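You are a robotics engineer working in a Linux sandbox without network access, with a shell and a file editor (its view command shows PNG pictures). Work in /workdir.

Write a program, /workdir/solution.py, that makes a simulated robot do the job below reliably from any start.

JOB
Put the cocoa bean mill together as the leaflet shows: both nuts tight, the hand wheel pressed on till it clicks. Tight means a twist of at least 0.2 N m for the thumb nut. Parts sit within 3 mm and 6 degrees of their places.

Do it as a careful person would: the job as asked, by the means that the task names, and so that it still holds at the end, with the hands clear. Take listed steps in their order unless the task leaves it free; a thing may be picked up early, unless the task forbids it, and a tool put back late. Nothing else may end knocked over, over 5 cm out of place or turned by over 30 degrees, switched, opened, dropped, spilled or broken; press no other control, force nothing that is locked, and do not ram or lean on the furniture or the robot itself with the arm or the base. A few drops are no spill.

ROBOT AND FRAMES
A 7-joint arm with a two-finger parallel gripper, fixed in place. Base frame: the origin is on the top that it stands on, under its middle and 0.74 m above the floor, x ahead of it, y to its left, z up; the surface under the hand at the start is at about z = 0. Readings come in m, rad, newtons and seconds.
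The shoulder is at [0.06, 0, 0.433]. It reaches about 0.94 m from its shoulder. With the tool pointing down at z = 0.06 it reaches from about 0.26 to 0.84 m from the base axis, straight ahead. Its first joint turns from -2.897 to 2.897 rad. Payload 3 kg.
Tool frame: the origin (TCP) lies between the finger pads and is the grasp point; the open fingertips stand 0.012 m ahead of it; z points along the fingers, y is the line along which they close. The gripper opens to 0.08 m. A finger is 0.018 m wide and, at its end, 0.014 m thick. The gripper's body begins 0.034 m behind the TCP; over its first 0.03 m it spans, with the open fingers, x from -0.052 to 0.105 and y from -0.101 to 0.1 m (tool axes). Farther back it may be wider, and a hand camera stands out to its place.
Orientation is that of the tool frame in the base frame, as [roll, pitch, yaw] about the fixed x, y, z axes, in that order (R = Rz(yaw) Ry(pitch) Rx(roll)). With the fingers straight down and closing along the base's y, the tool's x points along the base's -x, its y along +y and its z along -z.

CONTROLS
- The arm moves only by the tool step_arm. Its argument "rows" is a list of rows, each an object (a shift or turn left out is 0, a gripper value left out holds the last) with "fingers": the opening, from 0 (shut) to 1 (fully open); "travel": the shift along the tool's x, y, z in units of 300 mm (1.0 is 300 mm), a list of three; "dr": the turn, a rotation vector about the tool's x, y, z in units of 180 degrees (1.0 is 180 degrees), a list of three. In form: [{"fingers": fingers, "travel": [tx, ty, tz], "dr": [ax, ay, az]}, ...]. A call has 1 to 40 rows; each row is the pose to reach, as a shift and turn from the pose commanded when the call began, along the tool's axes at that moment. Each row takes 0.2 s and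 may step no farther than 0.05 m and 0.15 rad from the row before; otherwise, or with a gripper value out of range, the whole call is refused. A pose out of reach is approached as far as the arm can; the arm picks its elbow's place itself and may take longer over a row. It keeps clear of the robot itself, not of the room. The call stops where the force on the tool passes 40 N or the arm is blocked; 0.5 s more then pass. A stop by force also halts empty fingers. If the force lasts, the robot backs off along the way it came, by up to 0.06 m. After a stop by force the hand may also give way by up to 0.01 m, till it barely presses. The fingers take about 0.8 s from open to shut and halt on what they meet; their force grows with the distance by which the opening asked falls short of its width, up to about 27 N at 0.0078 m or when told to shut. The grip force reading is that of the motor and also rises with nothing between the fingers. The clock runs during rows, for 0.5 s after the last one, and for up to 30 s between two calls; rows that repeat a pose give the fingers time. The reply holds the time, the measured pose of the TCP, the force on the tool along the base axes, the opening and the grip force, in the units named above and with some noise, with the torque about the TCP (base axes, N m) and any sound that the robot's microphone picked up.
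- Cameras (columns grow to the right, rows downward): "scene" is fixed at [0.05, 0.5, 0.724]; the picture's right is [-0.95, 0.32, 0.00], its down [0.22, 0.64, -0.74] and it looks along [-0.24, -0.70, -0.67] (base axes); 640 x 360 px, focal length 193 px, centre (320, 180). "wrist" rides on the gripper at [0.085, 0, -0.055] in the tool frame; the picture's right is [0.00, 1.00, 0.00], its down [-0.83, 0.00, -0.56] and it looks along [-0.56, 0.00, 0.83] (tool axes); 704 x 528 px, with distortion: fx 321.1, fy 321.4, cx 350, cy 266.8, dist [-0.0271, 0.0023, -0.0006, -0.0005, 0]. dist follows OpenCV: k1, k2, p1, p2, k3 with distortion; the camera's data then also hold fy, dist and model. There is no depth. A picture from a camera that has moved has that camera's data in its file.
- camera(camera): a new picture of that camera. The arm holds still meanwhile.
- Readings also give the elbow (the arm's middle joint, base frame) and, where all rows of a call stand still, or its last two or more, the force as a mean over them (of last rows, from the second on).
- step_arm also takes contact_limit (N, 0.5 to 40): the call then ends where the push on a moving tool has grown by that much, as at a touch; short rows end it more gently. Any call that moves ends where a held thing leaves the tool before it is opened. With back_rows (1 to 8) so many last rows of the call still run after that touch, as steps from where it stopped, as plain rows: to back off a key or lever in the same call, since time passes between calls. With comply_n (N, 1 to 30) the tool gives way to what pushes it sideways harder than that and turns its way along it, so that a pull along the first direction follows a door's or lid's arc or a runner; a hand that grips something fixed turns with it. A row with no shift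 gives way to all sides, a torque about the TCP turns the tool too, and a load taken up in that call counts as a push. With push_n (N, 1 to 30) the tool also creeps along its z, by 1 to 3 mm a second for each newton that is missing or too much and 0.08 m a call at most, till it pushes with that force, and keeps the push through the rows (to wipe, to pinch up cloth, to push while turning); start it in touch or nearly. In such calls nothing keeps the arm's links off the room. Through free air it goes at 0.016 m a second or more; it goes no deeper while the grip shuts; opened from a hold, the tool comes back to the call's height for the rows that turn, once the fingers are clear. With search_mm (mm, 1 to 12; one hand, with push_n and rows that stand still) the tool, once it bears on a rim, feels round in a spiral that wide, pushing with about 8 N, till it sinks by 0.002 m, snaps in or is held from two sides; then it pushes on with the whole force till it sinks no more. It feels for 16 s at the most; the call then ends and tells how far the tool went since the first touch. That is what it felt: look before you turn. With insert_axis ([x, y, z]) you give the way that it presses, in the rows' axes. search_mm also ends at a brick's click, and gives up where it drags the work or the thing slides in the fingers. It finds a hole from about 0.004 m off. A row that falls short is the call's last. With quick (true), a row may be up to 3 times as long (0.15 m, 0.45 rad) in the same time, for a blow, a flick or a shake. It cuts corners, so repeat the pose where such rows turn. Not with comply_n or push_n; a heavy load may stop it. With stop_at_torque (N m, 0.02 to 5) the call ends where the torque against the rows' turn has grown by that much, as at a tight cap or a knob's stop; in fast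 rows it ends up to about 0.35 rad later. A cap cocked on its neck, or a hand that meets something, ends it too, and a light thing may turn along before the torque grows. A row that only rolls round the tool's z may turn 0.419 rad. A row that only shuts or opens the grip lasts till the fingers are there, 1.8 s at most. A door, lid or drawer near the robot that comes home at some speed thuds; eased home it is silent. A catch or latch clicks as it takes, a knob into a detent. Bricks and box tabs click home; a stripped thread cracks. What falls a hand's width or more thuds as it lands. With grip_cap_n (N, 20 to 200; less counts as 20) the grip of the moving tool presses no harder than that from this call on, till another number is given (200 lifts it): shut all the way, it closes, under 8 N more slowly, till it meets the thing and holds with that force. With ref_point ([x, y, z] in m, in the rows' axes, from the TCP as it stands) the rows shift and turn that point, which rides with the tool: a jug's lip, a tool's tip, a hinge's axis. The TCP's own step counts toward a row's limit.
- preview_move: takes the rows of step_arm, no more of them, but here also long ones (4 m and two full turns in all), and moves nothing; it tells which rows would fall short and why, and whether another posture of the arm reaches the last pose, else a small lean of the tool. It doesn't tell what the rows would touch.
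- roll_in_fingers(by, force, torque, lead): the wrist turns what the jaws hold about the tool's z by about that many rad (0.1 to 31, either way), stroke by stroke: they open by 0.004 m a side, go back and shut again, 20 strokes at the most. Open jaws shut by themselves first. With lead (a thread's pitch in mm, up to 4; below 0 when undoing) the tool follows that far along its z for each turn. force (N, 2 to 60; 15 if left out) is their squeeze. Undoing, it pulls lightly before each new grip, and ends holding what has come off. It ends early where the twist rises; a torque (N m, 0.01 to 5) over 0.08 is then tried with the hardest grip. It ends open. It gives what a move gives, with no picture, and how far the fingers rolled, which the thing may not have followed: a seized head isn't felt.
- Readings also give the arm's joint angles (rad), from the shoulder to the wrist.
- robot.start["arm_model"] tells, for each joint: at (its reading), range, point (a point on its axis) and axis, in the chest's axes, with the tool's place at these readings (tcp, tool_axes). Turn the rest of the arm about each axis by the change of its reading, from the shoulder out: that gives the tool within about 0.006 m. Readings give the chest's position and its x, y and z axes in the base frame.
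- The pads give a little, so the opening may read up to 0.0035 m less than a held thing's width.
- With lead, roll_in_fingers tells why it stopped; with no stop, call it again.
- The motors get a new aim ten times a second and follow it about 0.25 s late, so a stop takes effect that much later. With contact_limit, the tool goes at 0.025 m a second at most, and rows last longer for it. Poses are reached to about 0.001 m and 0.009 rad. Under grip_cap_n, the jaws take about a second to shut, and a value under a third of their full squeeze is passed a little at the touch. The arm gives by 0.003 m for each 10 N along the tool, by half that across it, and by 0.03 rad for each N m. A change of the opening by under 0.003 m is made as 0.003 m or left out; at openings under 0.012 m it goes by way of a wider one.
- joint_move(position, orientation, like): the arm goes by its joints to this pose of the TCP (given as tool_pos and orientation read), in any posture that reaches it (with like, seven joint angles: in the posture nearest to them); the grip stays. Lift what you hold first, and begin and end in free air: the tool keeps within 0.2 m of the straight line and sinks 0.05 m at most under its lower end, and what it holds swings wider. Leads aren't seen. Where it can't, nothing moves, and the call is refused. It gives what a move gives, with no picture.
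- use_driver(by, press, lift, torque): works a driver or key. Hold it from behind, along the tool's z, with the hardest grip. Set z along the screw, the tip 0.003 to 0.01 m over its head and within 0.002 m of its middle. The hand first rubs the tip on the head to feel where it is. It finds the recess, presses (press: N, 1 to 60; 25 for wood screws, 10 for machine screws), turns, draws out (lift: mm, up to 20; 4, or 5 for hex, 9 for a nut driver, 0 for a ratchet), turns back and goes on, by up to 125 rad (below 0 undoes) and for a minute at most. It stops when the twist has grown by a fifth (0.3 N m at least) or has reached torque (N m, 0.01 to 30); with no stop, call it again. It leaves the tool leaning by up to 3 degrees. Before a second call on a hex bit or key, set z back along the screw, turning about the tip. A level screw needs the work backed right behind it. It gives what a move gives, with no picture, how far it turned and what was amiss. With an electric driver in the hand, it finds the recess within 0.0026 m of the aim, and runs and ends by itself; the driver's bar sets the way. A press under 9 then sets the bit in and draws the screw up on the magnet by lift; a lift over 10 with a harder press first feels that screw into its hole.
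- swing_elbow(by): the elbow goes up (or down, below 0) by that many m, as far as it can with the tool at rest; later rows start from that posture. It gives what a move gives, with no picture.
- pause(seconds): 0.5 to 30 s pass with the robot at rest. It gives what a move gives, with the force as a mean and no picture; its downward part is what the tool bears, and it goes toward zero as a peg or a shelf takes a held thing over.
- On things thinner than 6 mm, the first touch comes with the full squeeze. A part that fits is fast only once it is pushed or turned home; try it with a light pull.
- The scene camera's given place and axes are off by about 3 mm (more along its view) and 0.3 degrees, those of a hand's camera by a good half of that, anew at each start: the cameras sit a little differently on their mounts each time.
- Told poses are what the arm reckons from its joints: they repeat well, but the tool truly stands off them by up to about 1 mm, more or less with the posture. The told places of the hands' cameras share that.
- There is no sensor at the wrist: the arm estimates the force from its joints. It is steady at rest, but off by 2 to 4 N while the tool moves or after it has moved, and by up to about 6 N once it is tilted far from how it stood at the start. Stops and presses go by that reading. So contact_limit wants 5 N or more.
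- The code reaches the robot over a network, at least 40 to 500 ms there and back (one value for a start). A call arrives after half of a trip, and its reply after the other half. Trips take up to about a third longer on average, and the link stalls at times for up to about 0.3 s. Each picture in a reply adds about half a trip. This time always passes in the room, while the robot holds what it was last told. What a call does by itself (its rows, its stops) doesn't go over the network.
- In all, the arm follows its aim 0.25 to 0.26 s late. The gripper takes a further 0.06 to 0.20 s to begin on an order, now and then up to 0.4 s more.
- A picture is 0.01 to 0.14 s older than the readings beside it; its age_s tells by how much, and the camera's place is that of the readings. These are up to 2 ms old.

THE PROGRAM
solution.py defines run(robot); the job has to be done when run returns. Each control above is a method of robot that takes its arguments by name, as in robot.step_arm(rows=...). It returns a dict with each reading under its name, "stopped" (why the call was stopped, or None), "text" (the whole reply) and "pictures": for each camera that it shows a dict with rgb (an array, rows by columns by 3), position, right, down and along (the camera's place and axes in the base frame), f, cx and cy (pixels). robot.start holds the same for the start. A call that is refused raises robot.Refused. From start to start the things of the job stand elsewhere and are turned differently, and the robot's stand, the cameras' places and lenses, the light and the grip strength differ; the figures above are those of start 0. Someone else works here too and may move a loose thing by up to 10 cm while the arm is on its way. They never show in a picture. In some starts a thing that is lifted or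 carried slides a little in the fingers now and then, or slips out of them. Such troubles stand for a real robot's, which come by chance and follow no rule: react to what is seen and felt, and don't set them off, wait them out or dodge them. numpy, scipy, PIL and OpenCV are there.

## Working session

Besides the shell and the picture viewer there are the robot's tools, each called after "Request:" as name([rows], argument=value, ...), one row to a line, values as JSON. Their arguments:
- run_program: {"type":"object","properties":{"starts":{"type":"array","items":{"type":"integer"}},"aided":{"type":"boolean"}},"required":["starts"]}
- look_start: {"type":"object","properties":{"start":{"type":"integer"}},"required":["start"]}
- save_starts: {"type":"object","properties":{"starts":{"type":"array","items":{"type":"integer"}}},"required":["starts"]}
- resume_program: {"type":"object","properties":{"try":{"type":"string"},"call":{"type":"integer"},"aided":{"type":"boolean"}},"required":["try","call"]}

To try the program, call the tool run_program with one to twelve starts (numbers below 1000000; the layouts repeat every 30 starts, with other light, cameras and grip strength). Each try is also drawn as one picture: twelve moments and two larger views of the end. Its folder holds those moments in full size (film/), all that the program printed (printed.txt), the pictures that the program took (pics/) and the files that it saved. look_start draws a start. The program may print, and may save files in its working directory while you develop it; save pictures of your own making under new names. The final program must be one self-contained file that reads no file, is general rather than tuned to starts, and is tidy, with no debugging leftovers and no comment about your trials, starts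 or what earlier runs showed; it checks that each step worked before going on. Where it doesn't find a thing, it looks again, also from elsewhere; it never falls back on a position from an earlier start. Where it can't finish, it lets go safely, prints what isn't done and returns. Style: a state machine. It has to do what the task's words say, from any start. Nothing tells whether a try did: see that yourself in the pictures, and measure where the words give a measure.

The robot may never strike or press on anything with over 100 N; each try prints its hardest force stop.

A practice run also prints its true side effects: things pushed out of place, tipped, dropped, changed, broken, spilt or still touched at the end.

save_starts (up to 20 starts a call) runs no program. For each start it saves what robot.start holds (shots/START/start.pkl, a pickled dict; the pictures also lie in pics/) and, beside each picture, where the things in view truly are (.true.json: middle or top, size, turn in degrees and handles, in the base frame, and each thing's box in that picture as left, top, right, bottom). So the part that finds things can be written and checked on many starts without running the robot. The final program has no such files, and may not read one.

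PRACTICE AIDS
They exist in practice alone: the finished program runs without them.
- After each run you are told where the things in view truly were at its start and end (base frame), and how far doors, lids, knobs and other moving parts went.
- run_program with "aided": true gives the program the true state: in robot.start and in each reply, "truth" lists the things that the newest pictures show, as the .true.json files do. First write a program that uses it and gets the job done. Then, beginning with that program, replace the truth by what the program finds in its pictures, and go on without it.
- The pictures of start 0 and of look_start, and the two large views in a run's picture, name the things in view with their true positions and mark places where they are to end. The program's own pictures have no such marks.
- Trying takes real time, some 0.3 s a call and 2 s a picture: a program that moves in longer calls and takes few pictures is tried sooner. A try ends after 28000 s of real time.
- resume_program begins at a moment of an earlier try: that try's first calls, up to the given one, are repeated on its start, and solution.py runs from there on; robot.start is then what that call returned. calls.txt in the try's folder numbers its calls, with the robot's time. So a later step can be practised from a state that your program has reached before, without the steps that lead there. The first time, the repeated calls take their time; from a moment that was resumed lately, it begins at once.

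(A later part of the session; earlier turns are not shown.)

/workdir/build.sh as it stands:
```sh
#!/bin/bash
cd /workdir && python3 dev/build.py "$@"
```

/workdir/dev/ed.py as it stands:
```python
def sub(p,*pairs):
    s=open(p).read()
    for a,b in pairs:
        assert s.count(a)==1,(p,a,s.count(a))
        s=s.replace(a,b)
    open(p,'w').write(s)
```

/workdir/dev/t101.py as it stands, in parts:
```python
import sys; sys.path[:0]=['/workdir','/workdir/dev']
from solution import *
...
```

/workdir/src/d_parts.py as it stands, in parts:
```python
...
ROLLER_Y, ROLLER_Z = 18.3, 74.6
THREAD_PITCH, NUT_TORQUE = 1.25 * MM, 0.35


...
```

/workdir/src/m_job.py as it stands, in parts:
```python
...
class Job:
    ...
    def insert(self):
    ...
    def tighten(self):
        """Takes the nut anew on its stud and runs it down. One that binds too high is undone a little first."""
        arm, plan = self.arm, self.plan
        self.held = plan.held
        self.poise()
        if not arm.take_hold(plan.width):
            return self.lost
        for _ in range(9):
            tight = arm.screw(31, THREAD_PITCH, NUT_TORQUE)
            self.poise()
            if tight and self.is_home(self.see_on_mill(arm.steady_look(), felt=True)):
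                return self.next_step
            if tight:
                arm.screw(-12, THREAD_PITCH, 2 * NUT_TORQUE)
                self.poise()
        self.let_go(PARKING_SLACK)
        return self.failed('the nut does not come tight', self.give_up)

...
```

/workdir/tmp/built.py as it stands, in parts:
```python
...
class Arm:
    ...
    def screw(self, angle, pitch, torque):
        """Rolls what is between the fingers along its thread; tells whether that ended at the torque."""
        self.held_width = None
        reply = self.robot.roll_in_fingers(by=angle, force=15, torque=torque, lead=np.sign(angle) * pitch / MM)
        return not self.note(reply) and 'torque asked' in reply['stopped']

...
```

Request:
run_program(starts=[0,153,101,102,103,104], aided=true)

```text
start 0: the program ran to its end; ended at 3 s after 1 calls; force stops 0; side effects: none; picture: runs/039_start0/film.png
truly, at the start (base frame, m): brass bearing block middle [0.352, -0.122, 0.009], turned -173.0 degrees; clamp bar middle [0.54, 0.017, 0.006], turned 151.0 degrees; brass bearing block middle [0.271, -0.062, 0.009], turned 96.0 degrees; clamp bar middle [0.491, -0.257, 0.006], turned -115.0 degrees; drive roller middle [0.275, 0.079, 0.027], turned -113.0 degrees; idle roller middle [0.292, 0.144, 0.027], turned -113.0 degrees; bean hopper middle [0.728, -0.461, 0.054], turned 165.0 degrees; nib pan middle [0.76, -0.239, 0.015], turned 35.0 degrees; thumb nut middle [0.639, -0.114, 0.008], turned 38.0 degrees; thumb nut middle [0.566, -0.035, 0.008], turned -17.0 degrees; hand wheel middle [0.638, -0.284, 0.015], turned 40.0 degrees; leaflet middle [0.631, 0.169, 0.133], turned -40.0 degrees; roller rest middle [0.279, 0.112, 0.015], turned -23.0 degrees
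truly, at the end (base frame, m): brass bearing block middle [0.352, -0.122, 0.009], turned -173.0 degrees; clamp bar middle [0.54, 0.017, 0.006], turned 151.0 degrees; brass bearing block middle [0.271, -0.062, 0.009], turned 96.0 degrees; clamp bar middle [0.491, -0.257, 0.006], turned -115.0 degrees; drive roller middle [0.275, 0.079, 0.027], turned -113.0 degrees; idle roller middle [0.292, 0.144, 0.027], turned -113.0 degrees; bean hopper middle [0.728, -0.461, 0.054], turned 165.0 degrees; nib pan middle [0.76, -0.239, 0.015], turned 35.0 degrees; thumb nut middle [0.639, -0.114, 0.008], turned 38.0 degrees; thumb nut middle [0.566, -0.035, 0.008], turned -17.0 degrees; hand wheel middle [0.638, -0.284, 0.015], turned 40.0 degrees; leaflet middle [0.631, 0.169, 0.133], turned -40.0 degrees; roller rest middle [0.279, 0.112, 0.015], turned -23.0 degrees
GRIP 21.1

start 153: the program ran to its end; ended at 3 s after 1 calls; force stops 0; side effects: none; picture: runs/039_start153/film.png
truly, at the start (base frame, m): brass bearing block middle [0.51, 0.41, 0.009], turned -79.0 degrees; brass bearing block middle [0.475, 0.064, 0.009], turned -8.0 degrees; drive roller middle [0.245, 0.256, 0.027], turned -97.0 degrees; bean hopper middle [0.841, 0.388, 0.054], turned -150.0 degrees; nib pan middle [0.387, 0.403, 0.015], turned 98.0 degrees; thumb nut middle [0.682, 0.357, 0.008], turned 85.0 degrees; thumb nut middle [0.53, 0.125, 0.008], turned 18.0 degrees; hand wheel middle [0.643, 0.241, 0.015], turned 138.0 degrees; roller rest middle [0.239, 0.289, 0.015], turned -7.0 degrees
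truly, at the end (base frame, m): brass bearing block middle [0.51, 0.41, 0.009], turned -79.0 degrees; brass bearing block middle [0.475, 0.064, 0.009], turned -8.0 degrees; drive roller middle [0.245, 0.256, 0.027], turned -97.0 degrees; bean hopper middle [0.841, 0.388, 0.054], turned -150.0 degrees; nib pan middle [0.387, 0.403, 0.015], turned 98.0 degrees; thumb nut middle [0.682, 0.357, 0.008], turned 85.0 degrees; thumb nut middle [0.53, 0.125, 0.008], turned 18.0 degrees; hand wheel middle [0.643, 0.241, 0.015], turned 138.0 degrees; roller rest middle [0.239, 0.289, 0.015], turned -7.0 degrees
GRIP 30.3

start 101: the program ran to its end; ended at 3 s after 1 calls; force stops 0; side effects: none; picture: runs/039_start101/film.png
truly, at the start (base frame, m): brass bearing block middle [0.671, 0.263, 0.009], turned 129.0 degrees; brass bearing block middle [0.271, 0.249, 0.009], turned -130.0 degrees; clamp bar middle [0.345, 0.327, 0.006], turned -61.0 degrees; drive roller middle [0.283, -0.003, 0.027], turned -72.0 degrees; idle roller middle [0.254, 0.058, 0.027], turned -72.0 degrees; bean hopper middle [0.823, 0.423, 0.054], turned -108.0 degrees; nib pan middle [0.599, 0.478, 0.015], turned -84.0 degrees; thumb nut middle [0.449, 0.074, 0.008], turned 4.0 degrees; thumb nut middle [0.377, 0.199, 0.008], turned -104.0 degrees; hand wheel middle [0.534, 0.359, 0.015], turned 108.0 degrees; leaflet middle [0.245, 0.526, 0.133], turned 47.0 degrees
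truly, at the end (base frame, m): brass bearing block middle [0.671, 0.263, 0.009], turned 129.0 degrees; brass bearing block middle [0.271, 0.249, 0.009], turned -130.0 degrees; clamp bar middle [0.345, 0.327, 0.006], turned -61.0 degrees; drive roller middle [0.283, -0.003, 0.027], turned -72.0 degrees; idle roller middle [0.254, 0.058, 0.027], turned -72.0 degrees; bean hopper middle [0.823, 0.423, 0.054], turned -108.0 degrees; nib pan middle [0.599, 0.478, 0.015], turned -84.0 degrees; thumb nut middle [0.449, 0.074, 0.008], turned 4.0 degrees; thumb nut middle [0.377, 0.199, 0.008], turned -104.0 degrees; hand wheel middle [0.534, 0.359, 0.015], turned 108.0 degrees; leaflet middle [0.245, 0.526, 0.133], turned 47.0 degrees
GRIP 24.5

start 102: the program ran to its end; ended at 3 s after 1 calls; force stops 0; side effects: none; picture: runs/039_start102/film.png
truly, at the start (base frame, m): brass bearing block middle [0.355, 0.172, 0.009], turned 102.0 degrees; clamp bar middle [0.382, 0.344, 0.006], turned 4.0 degrees; brass bearing block middle [0.33, 0.3, 0.009], turned -141.0 degrees; clamp bar middle [0.633, 0.205, 0.006], turned 5.0 degrees; drive roller middle [0.308, -0.021, 0.027], turned -23.0 degrees; idle roller middle [0.244, -0.003, 0.027], turned -23.0 degrees; bean hopper middle [0.718, 0.57, 0.054], turned -152.0 degrees; nib pan middle [0.528, 0.522, 0.015], turned 12.0 degrees; thumb nut middle [0.691, 0.139, 0.008], turned -69.0 degrees; thumb nut middle [0.755, 0.301, 0.008], turned -37.0 degrees; hand wheel middle [0.679, 0.393, 0.015], turned 172.0 degrees; roller rest middle [0.275, -0.017, 0.015], turned 67.0 degrees
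truly, at the end (base frame, m): brass bearing block middle [0.355, 0.172, 0.009], turned 102.0 degrees; clamp bar middle [0.382, 0.344, 0.006], turned 4.0 degrees; brass bearing block middle [0.33, 0.3, 0.009], turned -141.0 degrees; clamp bar middle [0.633, 0.205, 0.006], turned 5.0 degrees; drive roller middle [0.308, -0.021, 0.027], turned -23.0 degrees; idle roller middle [0.244, -0.003, 0.027], turned -23.0 degrees; bean hopper middle [0.718, 0.57, 0.054], turned -152.0 degrees; nib pan middle [0.528, 0.522, 0.015], turned 12.0 degrees; thumb nut middle [0.691, 0.139, 0.008], turned -69.0 degrees; thumb nut middle [0.755, 0.301, 0.008], turned -37.0 degrees; hand wheel middle [0.679, 0.393, 0.015], turned 172.0 degrees; roller rest middle [0.275, -0.017, 0.015], turned 67.0 degrees
GRIP 19.9

start 103: the program ran to its end; ended at 3 s after 1 calls; force stops 0; side effects: none; picture: runs/039_start103/film.png
truly, at the start (base frame, m): brass bearing block middle [0.149, 0.583, 0.009], turned 86.0 degrees; clamp bar middle [0.375, 0.195, 0.006], turned -66.0 degrees; brass bearing block middle [0.372, 0.74, 0.009], turned 179.0 degrees; clamp bar middle [0.072, 0.434, 0.006], turned -35.0 degrees; drive roller middle [0.326, 0.59, 0.027], turned -167.0 degrees; idle roller middle [0.388, 0.614, 0.027], turned -167.0 degrees; bean hopper middle [0.433, 0.026, 0.054], turned 105.0 degrees; nib pan middle [0.219, 0.043, 0.015], turned 53.0 degrees; thumb nut middle [0.252, 0.494, 0.008], turned -16.0 degrees; thumb nut middle [0.154, 0.231, 0.008], turned -50.0 degrees; hand wheel middle [0.274, 0.218, 0.015], turned -101.0 degrees
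truly, at the end (base frame, m): brass bearing block middle [0.149, 0.583, 0.009], turned 86.0 degrees; clamp bar middle [0.375, 0.195, 0.006], turned -66.0 degrees; brass bearing block middle [0.372, 0.74, 0.009], turned 179.0 degrees; clamp bar middle [0.072, 0.434, 0.006], turned -35.0 degrees; drive roller middle [0.326, 0.59, 0.027], turned -167.0 degrees; idle roller middle [0.388, 0.614, 0.027], turned -167.0 degrees; bean hopper middle [0.433, 0.026, 0.054], turned 105.0 degrees; nib pan middle [0.219, 0.043, 0.015], turned 53.0 degrees; thumb nut middle [0.252, 0.494, 0.008], turned -16.0 degrees; thumb nut middle [0.154, 0.231, 0.008], turned -50.0 degrees; hand wheel middle [0.274, 0.218, 0.015], turned -101.0 degrees
GRIP 28.7

start 104: the program ran to its end; ended at 3 s after 1 calls; force stops 0; side effects: none; picture: runs/039_start104/film.png
truly, at the start (base frame, m): brass bearing block middle [0.806, -0.379, 0.009], turned 63.0 degrees; clamp bar middle [0.635, -0.167, 0.006], turned -119.0 degrees; brass bearing block middle [0.781, -0.093, 0.009], turned -7.0 degrees; clamp bar middle [0.672, -0.337, 0.006], turned -100.0 degrees; drive roller middle [0.791, -0.22, 0.027], turned 88.0 degrees; idle roller middle [0.798, -0.286, 0.027], turned 88.0 degrees; bean hopper middle [0.276, -0.078, 0.054], turned -72.0 degrees; nib pan middle [0.15, -0.277, 0.015], turned -162.0 degrees; thumb nut middle [0.497, -0.376, 0.008], turned -83.0 degrees; hand wheel middle [0.51, -0.081, 0.015], turned 158.0 degrees; leaflet middle [0.53, -0.574, 0.133], turned -177.0 degrees
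truly, at the end (base frame, m): brass bearing block middle [0.806, -0.379, 0.009], turned 63.0 degrees; clamp bar middle [0.635, -0.167, 0.006], turned -119.0 degrees; brass bearing block middle [0.781, -0.093, 0.009], turned -7.0 degrees; clamp bar middle [0.672, -0.337, 0.006], turned -100.0 degrees; drive roller middle [0.791, -0.22, 0.027], turned 88.0 degrees; idle roller middle [0.798, -0.286, 0.027], turned 88.0 degrees; bean hopper middle [0.276, -0.078, 0.054], turned -72.0 degrees; nib pan middle [0.15, -0.277, 0.015], turned -162.0 degrees; thumb nut middle [0.497, -0.376, 0.008], turned -83.0 degrees; hand wheel middle [0.51, -0.081, 0.015], turned 158.0 degrees; leaflet middle [0.53, -0.574, 0.133], turned -177.0 degrees
GRIP 27.5
```

```bash
cd /workdir && python3 - <<'E'
import sys; sys.path.insert(0,'/workdir/dev')
from ed import sub
sub('/workdir/src/d_parts.py',
('''THREAD_PITCH, NUT_TORQUE = 1.25 * MM, 0.35
''','''THREAD_PITCH = 1.25 * MM

# The twist (N m) asked in one bout of turning a nut after another. The arm only estimates it, so it is well over the
# 0.2 N m that count as tight; it comes down for a grip that is too weak to pass it on.
NUT_TORQUES = 0.5, 0.5, 0.5, 0.45, 0.4, 0.35, 0.35, 0.3, 0.3
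'''))
sub('/workdir/src/m_job.py',
('''        for _ in range(9):
            tight = arm.screw(31, THREAD_PITCH, NUT_TORQUE)
''','''        for torque in NUT_TORQUES:
            tight = arm.screw(31, THREAD_PITCH, torque)
'''),
('arm.screw(-12, THREAD_PITCH, 2 * NUT_TORQUE)','arm.screw(-12, THREAD_PITCH, 2 * torque)'))
E
./build.sh "dict(verbose=1, limit=2400)"
```

```text
(no output)
```

Request:
run_program(starts=[102,157,158,159,160,161,162,163,164,165,166,167], aided=true)

```text
start 102: the program ran to its end; ended at 1064 s after 383 calls; force stops 1, the hardest at 40 N; side effects: none; picture: runs/040_start102/film.png
truly, at the start (base frame, m): brass bearing block middle [0.355, 0.172, 0.009], turned 102.0 degrees; clamp bar middle [0.382, 0.344, 0.006], turned 4.0 degrees; brass bearing block middle [0.33, 0.3, 0.009], turned -141.0 degrees; clamp bar middle [0.633, 0.205, 0.006], turned 5.0 degrees; drive roller middle [0.308, -0.021, 0.027], turned -23.0 degrees; idle roller middle [0.244, -0.003, 0.027], turned -23.0 degrees; bean hopper middle [0.718, 0.57, 0.054], turned -152.0 degrees; nib pan middle [0.528, 0.522, 0.015], turned 12.0 degrees; thumb nut middle [0.691, 0.139, 0.008], turned -69.0 degrees; thumb nut middle [0.755, 0.301, 0.008], turned -37.0 degrees; hand wheel middle [0.679, 0.393, 0.015], turned 172.0 degrees; roller rest middle [0.275, -0.017, 0.015], turned 67.0 degrees
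truly, at the end (base frame, m): brass bearing block middle [0.504, 0.318, 0.071], turned 45.0 degrees; clamp bar middle [0.504, 0.318, 0.086], turned 45.0 degrees; brass bearing block middle [0.433, 0.245, 0.071], turned -135.0 degrees; clamp bar middle [0.432, 0.245, 0.086], turned 45.0 degrees; drive roller middle [0.488, 0.274, 0.074], turned -45.0 degrees; idle roller middle [0.455, 0.294, 0.074], turned 135.0 degrees; bean hopper middle [0.468, 0.282, 0.098], turned 45.0 degrees; nib pan middle [0.476, 0.275, 0.021], turned 45.0 degrees; thumb nut middle [0.432, 0.246, 0.099], turned -72.0 degrees; thumb nut middle [0.504, 0.318, 0.099], turned -48.0 degrees; hand wheel middle [0.537, 0.324, 0.074], turned 135.0 degrees; leaflet middle [0.202, 0.478, 0.133], turned 42.0 degrees; roller rest middle [0.275, -0.017, 0.015], turned 67.0 degrees
[finish]  t=1064 #383 real 1233

start 157: the program ran to its end; ended at 1520 s after 597 calls; force stops 0; side effects: none; picture: runs/040_start157/film.png
truly, at the start (base frame, m): brass bearing block middle [0.358, 0.124, 0.009], turned 166.0 degrees; clamp bar middle [0.368, 0.443, 0.006], turned -74.0 degrees; brass bearing block middle [0.345, 0.212, 0.009], turned 87.0 degrees; clamp bar middle [0.348, 0.352, 0.006], turned 25.0 degrees; drive roller middle [0.201, 0.251, 0.027], turned -124.0 degrees; idle roller middle [0.23, 0.311, 0.027], turned -124.0 degrees; bean hopper middle [0.697, 0.172, 0.054], turned -73.0 degrees; nib pan middle [0.572, 0.398, 0.015], turned 17.0 degrees; thumb nut middle [0.445, 0.129, 0.008], turned 115.0 degrees; thumb nut middle [0.589, 0.178, 0.008], turned 15.0 degrees; hand wheel middle [0.736, 0.305, 0.015], turned 152.0 degrees
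truly, at the end (base frame, m): brass bearing block middle [0.429, 0.268, 0.071], turned 180.0 degrees; clamp bar middle [0.532, 0.268, 0.086], turned 0.0 degrees; clamp bar middle [0.429, 0.268, 0.086], turned 0.0 degrees; drive roller middle [0.488, 0.249, 0.074], turned 90.0 degrees; idle roller middle [0.48, 0.286, 0.074], turned -90.0 degrees; bean hopper middle [0.481, 0.268, 0.098], turned 0.0 degrees; nib pan middle [0.481, 0.258, 0.021], turned 0.0 degrees; thumb nut middle [0.429, 0.268, 0.099], turned 103.0 degrees; thumb nut middle [0.531, 0.268, 0.099], turned -154.0 degrees; hand wheel middle [0.558, 0.249, 0.074], turned -90.0 degrees; roller rest middle [0.212, 0.283, 0.015], turned -34.0 degrees; leaflet middle [0.504, 0.582, 0.133], turned 1.0 degrees
[mislay] left bearing block t=108 #49 real 100 the part slipped from the fingers
[mislay] right bearing block t=246 #118 real 256 the part is not where it was
[mislay] nib pan t=1311 #503 real 1400 the part slipped from the fingers
[mislay] nib pan t=1406 #547 real 1490 the part slipped from the fingers
[finish]  t=1520 #597 real 1591

start 158: the program ran to its end; ended at 1058 s after 395 calls; force stops 0; side effects: none; picture: runs/040_start158/film.png
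truly, at the start (base frame, m): brass bearing block middle [0.317, 0.178, 0.009], turned 14.0 degrees; clamp bar middle [0.497, 0.415, 0.006], turned -153.0 degrees; brass bearing block middle [0.243, 0.292, 0.009], turned -77.0 degrees; clamp bar middle [0.29, 0.382, 0.006], turned 120.0 degrees; drive roller middle [0.059, 0.296, 0.027], turned -121.0 degrees; idle roller middle [0.085, 0.357, 0.027], turned -121.0 degrees; bean hopper middle [0.897, 0.235, 0.054], turned 98.0 degrees; nib pan middle [0.761, 0.442, 0.015], turned 71.0 degrees; thumb nut middle [0.707, 0.33, 0.008], turned -70.0 degrees; thumb nut middle [0.271, 0.144, 0.008], turned 86.0 degrees; hand wheel middle [0.414, 0.147, 0.015], turned 17.0 degrees; leaflet middle [0.45, 0.581, 0.133], turned -3.0 degrees; roller rest middle [0.068, 0.328, 0.015], turned -31.0 degrees
truly, at the end (base frame, m): clamp bar middle [0.379, 0.268, 0.086], turned 180.0 degrees; brass bearing block middle [0.379, 0.268, 0.071], turned -180.0 degrees; clamp bar middle [0.481, 0.268, 0.086], turned 0.0 degrees; drive roller middle [0.439, 0.249, 0.074], turned 90.0 degrees; idle roller middle [0.43, 0.287, 0.074], turned -90.0 degrees; bean hopper middle [0.43, 0.268, 0.098], turned 180.0 degrees; nib pan middle [0.431, 0.258, 0.021], turned 0.0 degrees; thumb nut middle [0.379, 0.268, 0.099], turned -73.0 degrees; thumb nut middle [0.481, 0.268, 0.099], turned 148.0 degrees; hand wheel middle [0.508, 0.249, 0.074], turned -90.0 degrees; roller rest middle [0.068, 0.328, 0.015], turned -31.0 degrees; leaflet middle [0.45, 0.581, 0.133], turned -3.0 degrees
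[finish]  t=1058 #395 real 1166

start 159: the program ran to its end; ended at 1161 s after 531 calls; force stops 0; side effects: none; picture: runs/040_start159/film.png
truly, at the start (base frame, m): brass bearing block middle [0.378, 0.238, 0.009], turned 169.0 degrees; clamp bar middle [0.584, 0.198, 0.006], turned -55.0 degrees; brass bearing block middle [0.526, 0.269, 0.009], turned -155.0 degrees; clamp bar middle [0.55, 0.04, 0.006], turned -45.0 degrees; drive roller middle [0.62, 0.495, 0.027], turned 105.0 degrees; idle roller middle [0.645, 0.434, 0.027], turned 105.0 degrees; bean hopper middle [0.281, -0.227, 0.054], turned 25.0 degrees; nib pan middle [0.393, -0.092, 0.015], turned 132.0 degrees; thumb nut middle [0.624, 0.151, 0.008], turned -106.0 degrees; thumb nut middle [0.369, 0.021, 0.008], turned -94.0 degrees; hand wheel middle [0.336, 0.313, 0.015], turned -32.0 degrees; leaflet middle [0.72, 0.009, 0.133], turned -130.0 degrees
truly, at the end (base frame, m): brass bearing block middle [0.487, 0.179, 0.071], turned 45.0 degrees; clamp bar middle [0.488, 0.179, 0.086], turned -135.0 degrees; brass bearing block middle [0.415, 0.107, 0.071], turned -135.0 degrees; clamp bar middle [0.415, 0.107, 0.086], turned -135.0 degrees; drive roller middle [0.432, 0.15, 0.074], turned 135.0 degrees; idle roller middle [0.465, 0.13, 0.074], turned 135.0 degrees; bean hopper middle [0.452, 0.143, 0.098], turned 45.0 degrees; nib pan middle [0.445, 0.151, 0.021], turned -135.0 degrees; thumb nut middle [0.487, 0.179, 0.099], turned -69.0 degrees; thumb nut middle [0.415, 0.107, 0.099], turned -92.0 degrees; hand wheel middle [0.383, 0.101, 0.074], turned -45.0 degrees; roller rest middle [0.637, 0.466, 0.015], turned -165.0 degrees; leaflet middle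 [0.72, 0.009, 0.133], turned -130.0 degrees
[mislay] left bearing block t=61 #36 real 60 the part slipped from the fingers
[mislay] left bearing block t=96 #57 real 94 the part is not where it was
[mislay] left thumb nut t=479 #300 real 527 the part slipped from the fingers
[set_aside] hand wheel t=953 #411 real 1060 the way is blocked
[finish]  t=1161 #530 real 1275

start 160: the program ran to its end; ended at 551 s after 315 calls; force stops 0; side effects: none; picture: runs/040_start160/film.png
truly, at the start (base frame, m): brass bearing block middle [0.337, 0.21, 0.009], turned 167.0 degrees; clamp bar middle [0.374, 0.114, 0.006], turned -57.0 degrees; brass bearing block middle [0.489, -0.112, 0.009], turned 91.0 degrees; clamp bar middle [0.468, 0.121, 0.006], turned -23.0 degrees; drive roller middle [0.637, 0.204, 0.027], turned 139.0 degrees; idle roller middle [0.692, 0.168, 0.027], turned 139.0 degrees; bean hopper middle [0.316, -0.167, 0.054], turned 127.0 degrees; nib pan middle [0.116, -0.345, 0.015], turned -75.0 degrees; thumb nut middle [0.042, -0.246, 0.008], turned 73.0 degrees; thumb nut middle [0.195, -0.028, 0.008], turned -47.0 degrees; hand wheel middle [0.286, 0.115, 0.015], turned 127.0 degrees; leaflet middle [0.602, -0.229, 0.133], turned -131.0 degrees; roller rest middle [0.667, 0.19, 0.015], turned -131.0 degrees
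truly, at the end (base frame, m): brass bearing block middle [0.417, 0.038, 0.071], turned 45.0 degrees; clamp bar middle [0.374, 0.114, 0.006], turned -57.0 degrees; brass bearing block middle [0.345, -0.035, 0.071], turned 45.0 degrees; clamp bar middle [0.468, 0.121, 0.006], turned -23.0 degrees; drive roller middle [0.574, 0.144, 0.022], turned 125.0 degrees; idle roller middle [0.694, 0.168, 0.027], turned 139.0 degrees; bean hopper middle [0.316, -0.167, 0.054], turned 127.0 degrees; nib pan middle [0.116, -0.345, 0.015], turned -75.0 degrees; thumb nut middle [0.042, -0.246, 0.008], turned 73.0 degrees; thumb nut middle [0.195, -0.028, 0.008], turned -47.0 degrees; hand wheel middle [0.286, 0.115, 0.015], turned 127.0 degrees
[mislay] drive roller t=180 #99 real 219 the part slipped from the fingers
[choose] drive roller t=331 #187 real 353 no drive roller was found
[choose] drive roller t=440 #251 real 447 no drive roller was found
[choose] drive roller t=550 #315 real 537 no drive roller was found
[give_up] drive roller t=550 #315 real 537

start 161: the program ran to its end; ended at 1178 s after 431 calls; force stops 0; side effects: none; picture: runs/040_start161/film.png
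truly, at the start (base frame, m): brass bearing block middle [0.671, 0.263, 0.009], turned 129.0 degrees; brass bearing block middle [0.271, 0.249, 0.009], turned -130.0 degrees; clamp bar middle [0.345, 0.327, 0.006], turned -61.0 degrees; drive roller middle [0.283, -0.003, 0.027], turned -72.0 degrees; idle roller middle [0.254, 0.058, 0.027], turned -72.0 degrees; bean hopper middle [0.823, 0.423, 0.054], turned -108.0 degrees; nib pan middle [0.599, 0.478, 0.015], turned -84.0 degrees; thumb nut middle [0.449, 0.074, 0.008], turned 4.0 degrees; thumb nut middle [0.377, 0.199, 0.008], turned -104.0 degrees; hand wheel middle [0.534, 0.359, 0.015], turned 108.0 degrees; leaflet middle [0.245, 0.526, 0.133], turned 47.0 degrees
truly, at the end (base frame, m): brass bearing block middle [0.432, 0.245, 0.071], turned 45.0 degrees; clamp bar middle [0.504, 0.318, 0.086], turned -135.0 degrees; brass bearing block middle [0.505, 0.318, 0.071], turned -135.0 degrees; clamp bar middle [0.432, 0.245, 0.086], turned 45.0 degrees; drive roller middle [0.487, 0.274, 0.074], turned -45.0 degrees; idle roller middle [0.455, 0.294, 0.074], turned 135.0 degrees; bean hopper middle [0.468, 0.282, 0.098], turned 45.0 degrees; nib pan middle [0.475, 0.274, 0.021], turned 45.0 degrees; thumb nut middle [0.432, 0.246, 0.099], turned 4.0 degrees; thumb nut middle [0.504, 0.318, 0.099], turned -128.0 degrees; hand wheel middle [0.536, 0.323, 0.074], turned -45.0 degrees; leaflet middle [0.245, 0.526, 0.133], turned 47.0 degrees; roller rest middle [0.265, 0.025, 0.015], turned 18.0 degrees
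[finish]  t=1178 #431 real 1276

start 162: the program ran to its end; ended at 1066 s after 428 calls; force stops 1, the hardest at 40 N; side effects: none; picture: runs/040_start162/film.png
truly, at the start (base frame, m): brass bearing block middle [0.355, 0.172, 0.009], turned 102.0 degrees; clamp bar middle [0.382, 0.344, 0.006], turned 4.0 degrees; brass bearing block middle [0.33, 0.3, 0.009], turned -141.0 degrees; clamp bar middle [0.633, 0.205, 0.006], turned 5.0 degrees; drive roller middle [0.308, -0.021, 0.027], turned -23.0 degrees; idle roller middle [0.244, -0.003, 0.027], turned -23.0 degrees; bean hopper middle [0.718, 0.57, 0.054], turned -152.0 degrees; nib pan middle [0.528, 0.522, 0.015], turned 12.0 degrees; thumb nut middle [0.691, 0.139, 0.008], turned -69.0 degrees; thumb nut middle [0.755, 0.301, 0.008], turned -37.0 degrees; hand wheel middle [0.679, 0.393, 0.015], turned 172.0 degrees; leaflet middle [0.202, 0.478, 0.133], turned 42.0 degrees
truly, at the end (base frame, m): brass bearing block middle [0.505, 0.318, 0.071], turned 44.0 degrees; clamp bar middle [0.504, 0.318, 0.086], turned 45.0 degrees; brass bearing block middle [0.431, 0.245, 0.071], turned -135.0 degrees; clamp bar middle [0.432, 0.246, 0.086], turned -136.0 degrees; drive roller middle [0.487, 0.274, 0.074], turned -45.0 degrees; idle roller middle [0.455, 0.295, 0.074], turned 135.0 degrees; bean hopper middle [0.468, 0.281, 0.098], turned 45.0 degrees; nib pan middle [0.475, 0.274, 0.021], turned 45.0 degrees; thumb nut middle [0.432, 0.246, 0.099], turned -74.0 degrees; thumb nut middle [0.504, 0.318, 0.099], turned -42.0 degrees; hand wheel middle [0.536, 0.323, 0.074], turned 135.0 degrees; leaflet middle [0.202, 0.478, 0.133], turned 42.0 degrees; roller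 rest middle [0.275, -0.017, 0.015], turned 67.0 degrees
[mislay] left clamp bar t=214 #145 real 252 the part slipped from the fingers
[finish]  t=1066 #428 real 1231

start 163: the program ran to its end; ended at 1124 s after 401 calls; force stops 0; side effects: none; picture: runs/040_start163/film.png
truly, at the start (base frame, m): brass bearing block middle [0.149, 0.583, 0.009], turned 86.0 degrees; clamp bar middle [0.375, 0.195, 0.006], turned -66.0 degrees; brass bearing block middle [0.372, 0.74, 0.009], turned 179.0 degrees; clamp bar middle [0.072, 0.434, 0.006], turned -35.0 degrees; drive roller middle [0.326, 0.59, 0.027], turned -167.0 degrees; idle roller middle [0.388, 0.614, 0.027], turned -167.0 degrees; bean hopper middle [0.433, 0.026, 0.054], turned 105.0 degrees; nib pan middle [0.219, 0.043, 0.015], turned 53.0 degrees; thumb nut middle [0.252, 0.494, 0.008], turned -16.0 degrees; thumb nut middle [0.154, 0.231, 0.008], turned -50.0 degrees; hand wheel middle [0.274, 0.218, 0.015], turned -101.0 degrees; leaflet middle [0.574, 0.413, 0.133], turned -88.0 degrees; roller rest middle [0.355, 0.606, 0.015], turned -77.0 degrees
truly, at the end (base frame, m): brass bearing block middle [0.268, 0.421, 0.071], turned 90.0 degrees; clamp bar middle [0.269, 0.319, 0.086], turned -90.0 degrees; clamp bar middle [0.268, 0.421, 0.086], turned -90.0 degrees; drive roller middle [0.25, 0.362, 0.074], turned 180.0 degrees; idle roller middle [0.287, 0.37, 0.074], turned -180.0 degrees; bean hopper middle [0.268, 0.37, 0.098], turned 90.0 degrees; nib pan middle [0.258, 0.371, 0.021], turned -90.0 degrees; thumb nut middle [0.268, 0.421, 0.099], turned 29.0 degrees; thumb nut middle [0.268, 0.319, 0.099], turned -112.0 degrees; hand wheel middle [0.249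, 0.293, 0.074], turned 0.0 degrees; roller rest middle [0.355, 0.606, 0.015], turned -77.0 degrees; leaflet middle [0.574, 0.413, 0.133], turned -88.0 degrees
[back_out] nib pan t=1064 #378 real 1164 the part does not go in
[finish]  t=1123 #401 real 1217

start 164: the program ran to its end; ended at 1041 s after 417 calls; force stops 0; side effects: none; picture: runs/040_start164/film.png
truly, at the start (base frame, m): brass bearing block middle [0.806, -0.379, 0.009], turned 63.0 degrees; clamp bar middle [0.635, -0.167, 0.006], turned -119.0 degrees; brass bearing block middle [0.781, -0.093, 0.009], turned -7.0 degrees; clamp bar middle [0.672, -0.337, 0.006], turned -100.0 degrees; drive roller middle [0.791, -0.22, 0.027], turned 88.0 degrees; idle roller middle [0.798, -0.286, 0.027], turned 88.0 degrees; bean hopper middle [0.276, -0.078, 0.054], turned -72.0 degrees; nib pan middle [0.15, -0.277, 0.015], turned -162.0 degrees; thumb nut middle [0.497, -0.376, 0.008], turned -83.0 degrees; hand wheel middle [0.51, -0.081, 0.015], turned 158.0 degrees
truly, at the end (base frame, m): clamp bar middle [0.522, -0.267, 0.086], turned 180.0 degrees; brass bearing block middle [0.522, -0.268, 0.071], turned 1.0 degrees; clamp bar middle [0.42, -0.267, 0.086], turned 180.0 degrees; drive roller middle [0.462, -0.249, 0.074], turned 90.0 degrees; idle roller middle [0.471, -0.287, 0.074], turned 90.0 degrees; bean hopper middle [0.47, -0.268, 0.098], turned 0.0 degrees; nib pan middle [0.471, -0.258, 0.021], turned -180.0 degrees; thumb nut middle [0.419, -0.268, 0.099], turned -162.0 degrees; thumb nut middle [0.521, -0.268, 0.099], turned 75.0 degrees; hand wheel middle [0.392, -0.249, 0.074], turned 90.0 degrees; roller rest middle [0.799, -0.252, 0.015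], turned 178.0 degrees; leaflet middle [0.53, -0.574, 0.133], turned -177.0 degrees
[finish]  t=1041 #417 real 1190

start 165: the program ran to its end; ended at 1221 s after 440 calls; force stops 0; side effects: none; picture: runs/040_start165/film.png
truly, at the start (base frame, m): brass bearing block middle [0.453, 0.701, 0.009], turned -176.0 degrees; clamp bar middle [0.34, 0.724, 0.006], turned 17.0 degrees; brass bearing block middle [0.385, 0.513, 0.009], turned -32.0 degrees; clamp bar middle [0.425, 0.406, 0.006], turned 174.0 degrees; drive roller middle [0.149, 0.699, 0.027], turned 159.0 degrees; idle roller middle [0.213, 0.684, 0.027], turned 159.0 degrees; bean hopper middle [0.347, 0.052, 0.054], turned 116.0 degrees; nib pan middle [0.371, 0.255, 0.015], turned 180.0 degrees; thumb nut middle [0.121, 0.479, 0.008], turned 117.0 degrees; thumb nut middle [0.062, 0.237, 0.008], turned -13.0 degrees; hand wheel middle [0.152, 0.318, 0.015], turned -77.0 degrees
truly, at the end (base frame, m): clamp bar middle [0.268, 0.521, 0.086], turned -91.0 degrees; brass bearing block middle [0.268, 0.521, 0.071], turned -90.0 degrees; clamp bar middle [0.268, 0.419, 0.086], turned 90.0 degrees; drive roller middle [0.25, 0.462, 0.074], turned 180.0 degrees; idle roller middle [0.287, 0.469, 0.074], turned -180.0 degrees; bean hopper middle [0.269, 0.47, 0.098], turned 90.0 degrees; nib pan middle [0.258, 0.47, 0.021], turned -90.0 degrees; thumb nut middle [0.268, 0.521, 0.099], turned 65.0 degrees; thumb nut middle [0.268, 0.419, 0.099], turned 4.0 degrees; hand wheel middle [0.25, 0.393, 0.074], turned 180.0 degrees; roller rest middle [0.182, 0.696, 0.015], turned -111.0 degrees; leaflet middle [0.599, 0.556, 0.133], turned -91.0 degrees
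[finish]  t=1220 #440 real 1320

start 166: the program ran to its end; ended at 1115 s after 409 calls; force stops 0; side effects: none; picture: runs/040_start166/film.png
truly, at the start (base frame, m): brass bearing block middle [0.509, 0.42, 0.009], turned 116.0 degrees; clamp bar middle [0.454, 0.139, 0.006], turned 95.0 degrees; brass bearing block middle [0.382, 0.078, 0.009], turned -58.0 degrees; drive roller middle [0.277, 0.3, 0.027], turned -119.0 degrees; idle roller middle [0.301, 0.362, 0.027], turned -119.0 degrees; bean hopper middle [0.624, 0.03, 0.054], turned -148.0 degrees; nib pan middle [0.878, 0.129, 0.015], turned -64.0 degrees; thumb nut middle [0.599, 0.18, 0.008], turned 102.0 degrees; thumb nut middle [0.398, 0.358, 0.008], turned 41.0 degrees; hand wheel middle [0.829, 0.336, 0.015], turned 69.0 degrees; roller rest middle [0.284, 0.333, 0.015], turned -29.0 degrees; leaflet middle [0.496, 0.58, 0.133], turned -1.0 degrees
truly, at the end (base frame, m): clamp bar middle [0.582, 0.268, 0.086], turned 0.0 degrees; brass bearing block middle [0.479, 0.268, 0.071], turned 180.0 degrees; clamp bar middle [0.479, 0.267, 0.086], turned 0.0 degrees; drive roller middle [0.539, 0.249, 0.074], turned -90.0 degrees; idle roller middle [0.53, 0.287, 0.074], turned -90.0 degrees; bean hopper middle [0.53, 0.268, 0.098], turned 180.0 degrees; nib pan middle [0.529, 0.258, 0.021], turned 0.0 degrees; thumb nut middle [0.581, 0.268, 0.099], turned 68.0 degrees; thumb nut middle [0.479, 0.268, 0.099], turned 72.0 degrees; hand wheel middle [0.608, 0.249, 0.074], turned 90.0 degrees; roller rest middle [0.284, 0.333, 0.015], turned -29.0 degrees; leaflet middle [0.496, 0.58, 0.133], turned -1.0 degrees
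[mislay] bean hopper t=975 #337 real 1118 the part is not where it was
[finish]  t=1115 #409 real 1257

start 167: the program ran to its end; ended at 1081 s after 409 calls; force stops 0; side effects: none; picture: runs/040_start167/film.png
truly, at the start (base frame, m): brass bearing block middle [0.666, 0.083, 0.009], turned 13.0 degrees; clamp bar middle [0.391, -0.046, 0.006], turned 168.0 degrees; clamp bar middle [0.456, 0.261, 0.006], turned -24.0 degrees; drive roller middle [0.286, 0.206, 0.027], turned -93.0 degrees; bean hopper middle [0.923, 0.093, 0.054], turned -134.0 degrees; nib pan middle [0.77, 0.053, 0.015], turned -139.0 degrees; thumb nut middle [0.517, 0.02, 0.008], turned -163.0 degrees; thumb nut middle [0.852, 0.23, 0.008], turned -111.0 degrees; hand wheel middle [0.608, 0.255, 0.015], turned -150.0 degrees; roller rest middle [0.279, 0.239, 0.015], turned -3.0 degrees
truly, at the end (base frame, m): brass bearing block middle [0.479, 0.168, 0.071], turned 0.0 degrees; clamp bar middle [0.479, 0.168, 0.086], turned 179.0 degrees; brass bearing block middle [0.582, 0.168, 0.071], turned 0.0 degrees; clamp bar middle [0.581, 0.167, 0.086], turned 0.0 degrees; drive roller middle [0.538, 0.149, 0.074], turned 90.0 degrees; idle roller middle [0.531, 0.187, 0.074], turned -90.0 degrees; bean hopper middle [0.529, 0.168, 0.098], turned 0.0 degrees; nib pan middle [0.529, 0.158, 0.021], turned 0.0 degrees; thumb nut middle [0.479, 0.168, 0.099], turned -175.0 degrees; thumb nut middle [0.581, 0.168, 0.099], turned -103.0 degrees; hand wheel middle [0.608, 0.149, 0.074], turned -90.0 degrees; roller rest middle [0.279, 0.239, 0.015], turned -3.0 degrees; leaflet middle [0.407, 0.473, 0.133], turned 8.0 degrees
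[mislay] hand wheel t=894 #310 real 1042 the part slipped from the fingers
[finish]  t=1081 #409 real 1233
```

```bash
cd /workdir; export OMP_NUM_THREADS=1 OPENBLAS_NUM_THREADS=1; for s in 102 157 158 159 161 162 163 164 165 166 167; do echo "== $s"; grep -h 'roll_in_fingers' runs/040_start$s/log.txt | sed -E "s/.*'torque': ([0-9.]+).*-> (\[[^]]*\]).*(w[0-9.]+) /\1 \2 \3 /" | cut -c1-200; done; grep -h -i 'crack' runs/040*/log.txt | head
```

```text
== 102
0.5 [-51.    0.4 114.3] w41.3 fingers rolled: 19.024 | strokes: 7
0.5 [-51.3   0.2 109.9] w38.5 fingers rolled: 18.5 | strokes: 7
0.5 [-51.    0.7 112.3] w41.6 fingers rolled: 4.765 | strokes: 4 | stopped: the twist at the wrist rose to the torque asked for
0.5 [ 50.5  -0.  113.5] w38.5 fingers rolled: 19.024 | strokes: 7
0.5 [ 50.8   0.1 110.6] w41.3 fingers rolled: 18.5 | strokes: 7
0.5 [ 50.6   0.1 112.2] w40.6 fingers rolled: 7.487 | strokes: 7 | stopped: it turns too hard, or the strokes slip, at about 0.48 N m
0.45 [ 50.9   0.1 112.8] w41.6 fingers rolled: 8.657 | strokes: 8 | stopped: the twist at the wrist rose to the torque asked for
== 157
0.5 [-50.3  -0.9 111.5] w41.5 fingers rolled: 19.024 | strokes: 7
0.5 [-51.3   0.2 109.3] w39.7 fingers rolled: 18.5 | strokes: 7
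0.5 [-51.3  -0.4 112.2] w41.5 fingers rolled: 7.33 | strokes: 5 | stopped: the twist at the wrist rose to the torque asked for
0.5 [ 50.8   0.2 111.6] w39.7 fingers rolled: 19.024 | strokes: 7
0.5 [ 51.   -0.1 109.2] w41.2 fingers rolled: 18.5 | strokes: 7
0.5 [ 51.5  -0.3 112.2] w40.3 fingers rolled: 10.14 | strokes: 6 | stopped: the twist at the wrist rose to the torque asked for
== 158
0.5 [-51.   -0.5 111.2] w41.3 fingers rolled: 19.024 | strokes: 7
0.5 [-50.9   0.7 107.9] w39.7 fingers rolled: 18.5 | strokes: 7
0.5 [-51.3  -0.  111.6] w41.5 fingers rolled: 4.206 | strokes: 4 | stopped: the twist at the wrist rose to the torque asked for
0.5 [ 51.2   0.6 111.8] w41.4 fingers rolled: 19.024 | strokes: 7
0.5 [ 50.9   0.1 108.1] w38.7 fingers rolled: 18.5 | strokes: 7
0.5 [ 51.2   0.  111.3] w40.6 fingers rolled: 2.845 | strokes: 4 | stopped: it turns too hard, or the strokes slip, at about 0.42 N m
0.45 [ 51.3  -0.3 110.9] w39.5 fingers rolled: 5.568 | strokes: 4 | stopped: the twist at the wrist rose to the torque asked for
== 159
0.5 [-50.9  -0.  111.6] w39.6 fingers rolled: 19.199 | strokes: 7
0.5 [-51.1   0.6 109.1] w41.1 fingers rolled: 18.5 | strokes: 7
0.5 [-51.    0.6 112.4] w40.5 fingers rolled: 4.835 | strokes: 5 | stopped: the twist at the wrist rose to the torque asked for
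0.5 [ 50.9  -0.1 113. ] w39.6 fingers rolled: 19.373 | strokes: 7
0.5 [ 51.5   0.2 108.7] w40.5 fingers rolled: 18.326 | strokes: 7
0.5 [ 51.1   0.5 111.6] w41.4 fingers rolled: 3.892 | strokes: 4 | stopped: the twist at the wrist rose to the torque asked for
== 161
0.5 [-50.8  -0.  112. ] w40.3 fingers rolled: 19.024 | strokes: 7
0.5 [-51.    0.2 108.9] w41.4 fingers rolled: 18.5 | strokes: 7
0.5 [-50.8  -0.4 111.2] w38.5 fingers rolled: 4.189 | strokes: 4 | stopped: the twist at the wrist rose to the torque asked for
0.5 [ 50.9  -0.1 110.9] w41.0 fingers rolled: 19.024 | strokes: 7
0.5 [ 50.7  -0.  107.8] w41.0 fingers rolled: 18.5 | strokes: 7
0.5 [ 51.1   0.6 111.2] w39.2 fingers rolled: 1.274 | strokes: 3 | stopped: the twist at the wrist rose to the torque asked for
== 162
0.5 [-50.8  -0.  112.9] w41.2 fingers rolled: 19.024 | strokes: 7
0.5 [-50.5   0.1 109.3] w38.5 fingers rolled: 18.5 | strokes: 7
0.5 [-51.   -0.2 113.3] w41.2 fingers rolled: 12.758 | strokes: 7 | stopped: the twist at the wrist rose to the torque asked for
0.5 [ 51.6   0.4 113.5] w38.5 fingers rolled: 19.024 | strokes: 7
0.5 [ 51.8  -0.1 111.3] w41.2 fingers rolled: 18.5 | strokes: 7
0.5 [ 50.3  -0.7 113.4] w40.3 fingers rolled: 15.359 | strokes: 6
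0.45 [ 51.3  -0.2 113.2] w40.1 fingers rolled: 3.735 | strokes: 4 | stopped: the twist at the wrist rose to the torque asked for
== 163
0.5 [-49.9  -0.7 114.2] w40.7 fingers rolled: 19.024 | strokes: 7
0.5 [-50.3  -1.  112.7] w41.2 fingers rolled: 18.5 | strokes: 7
0.5 [-50.   -0.3 113.3] w40.3 fingers rolled: 7.453 | strokes: 5 | stopped: the twist at the wrist rose to the torque asked for
0.5 [ 51.8   0.3 111.1] w40.7 fingers rolled: 19.024 | strokes: 7
0.5 [ 52.1  -0.4 109.7] w41.6 fingers rolled: 18.5 | strokes: 7
0.5 [ 51.9  -0.2 113.8] w39.2 fingers rolled: 5.009 | strokes: 4 | stopped: the twist at the wrist rose to the torque asked for
== 164
0.5 [-50.8  -0.1 110.3] w40.9 fingers rolled: 18.85 | strokes: 7
0.5 [-51.2   0.1 107.6] w40.7 fingers rolled: 18.326 | strokes: 7
0.5 [-51.6   0.3 111.5] w40.5 fingers rolled: 3.822 | strokes: 4 | stopped: the twist at the wrist rose to the torque asked for
0.5 [ 51.2   0.4 111. ] w39.6 fingers rolled: 19.024 | strokes: 7
0.5 [ 51.3   0.4 107.1] w41.0 fingers rolled: 18.326 | strokes: 7
0.5 [ 50.8   0.3 111.1] w40.7 fingers rolled: 18.326 | strokes: 7
0.45 [ 50.9   0.2 111.7] w40.9 fingers rolled: 5.498 | strokes: 4 | stopped: the twist at the wrist rose to the torque asked for
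== 165
0.5 [-51.4   0.3 112. ] w40.5 fingers rolled: 18.85 | strokes: 7
0.5 [-51.3   0.2 109.4] w41.4 fingers rolled: 18.5 | strokes: 7
0.5 [-51.1   0.3 113.4] w39.3 fingers rolled: 7.086 | strokes: 6 | stopped: it turns too hard, or the strokes slip, at about 0.43 N m
0.45 [-50.9  -0.  113.7] w40.3 fingers rolled: 7.173 | strokes: 6 | stopped: the twist at the wrist rose to the torque asked for
0.5 [ 51.   -0.2 113. ] w40.5 fingers rolled: 19.024 | strokes: 7
0.5 [ 50.8  -0.2 109.3] w40.7 fingers rolled: 18.5 | strokes: 7
0.5 [ 50.    0.1 112.3] w40.5 fingers rolled: 3.351 | strokes: 4 | stopped: the twist at the wrist rose to the torque asked for
== 166
0.5 [-50.9  -0.3 110.8] w41.0 fingers rolled: 19.199 | strokes: 7
0.5 [-51.2  -0.3 107.3] w39.6 fingers rolled: 18.5 | strokes: 7
0.5 [-50.2  -0.2 111.7] w41.5 fingers rolled: 3.857 | strokes: 4 | stopped: the twist at the wrist rose to the torque asked for
0.5 [ 51.1   0.4 110.6] w38.6 fingers rolled: 18.85 | strokes: 7
0.5 [ 51.1  -0.  107.7] w41.3 fingers rolled: 18.5 | strokes: 7
0.5 [ 51.2  -0.  111.4] w40.6 fingers rolled: 6.632 | strokes: 5 | stopped: it turns too hard, or the strokes slip, at about 0.46 N m
0.45 [ 51.4   0.5 111.2] w41.5 fingers rolled: 13.003 | strokes: 7 | stopped: the twist at the wrist rose to the torque asked for
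== 167
0.5 [-50.5  -0.4 111.4] w41.6 fingers rolled: 19.199 | strokes: 7
0.5 [-50.3   0.4 106.7] w39.6 fingers rolled: 18.5 | strokes: 7
0.5 [-50.8  -0.3 111.5] w41.4 fingers rolled: 3.962 | strokes: 4 | stopped: the twist at the wrist rose to the torque asked for
0.5 [ 51.2  -0.2 108.9] w38.7 fingers rolled: 19.024 | strokes: 7
0.5 [ 51.7   0.7 107.3] w41.4 fingers rolled: 18.5 | strokes: 7
0.5 [ 50.7  -1.2 111.4] w39.6 fingers rolled: 15.359 | strokes: 6
0.45 [ 51.7   0.2 111.6] w41.4 fingers rolled: 6.999 | strokes: 6 | stopped: the twist at the wrist rose to the torque asked for
```

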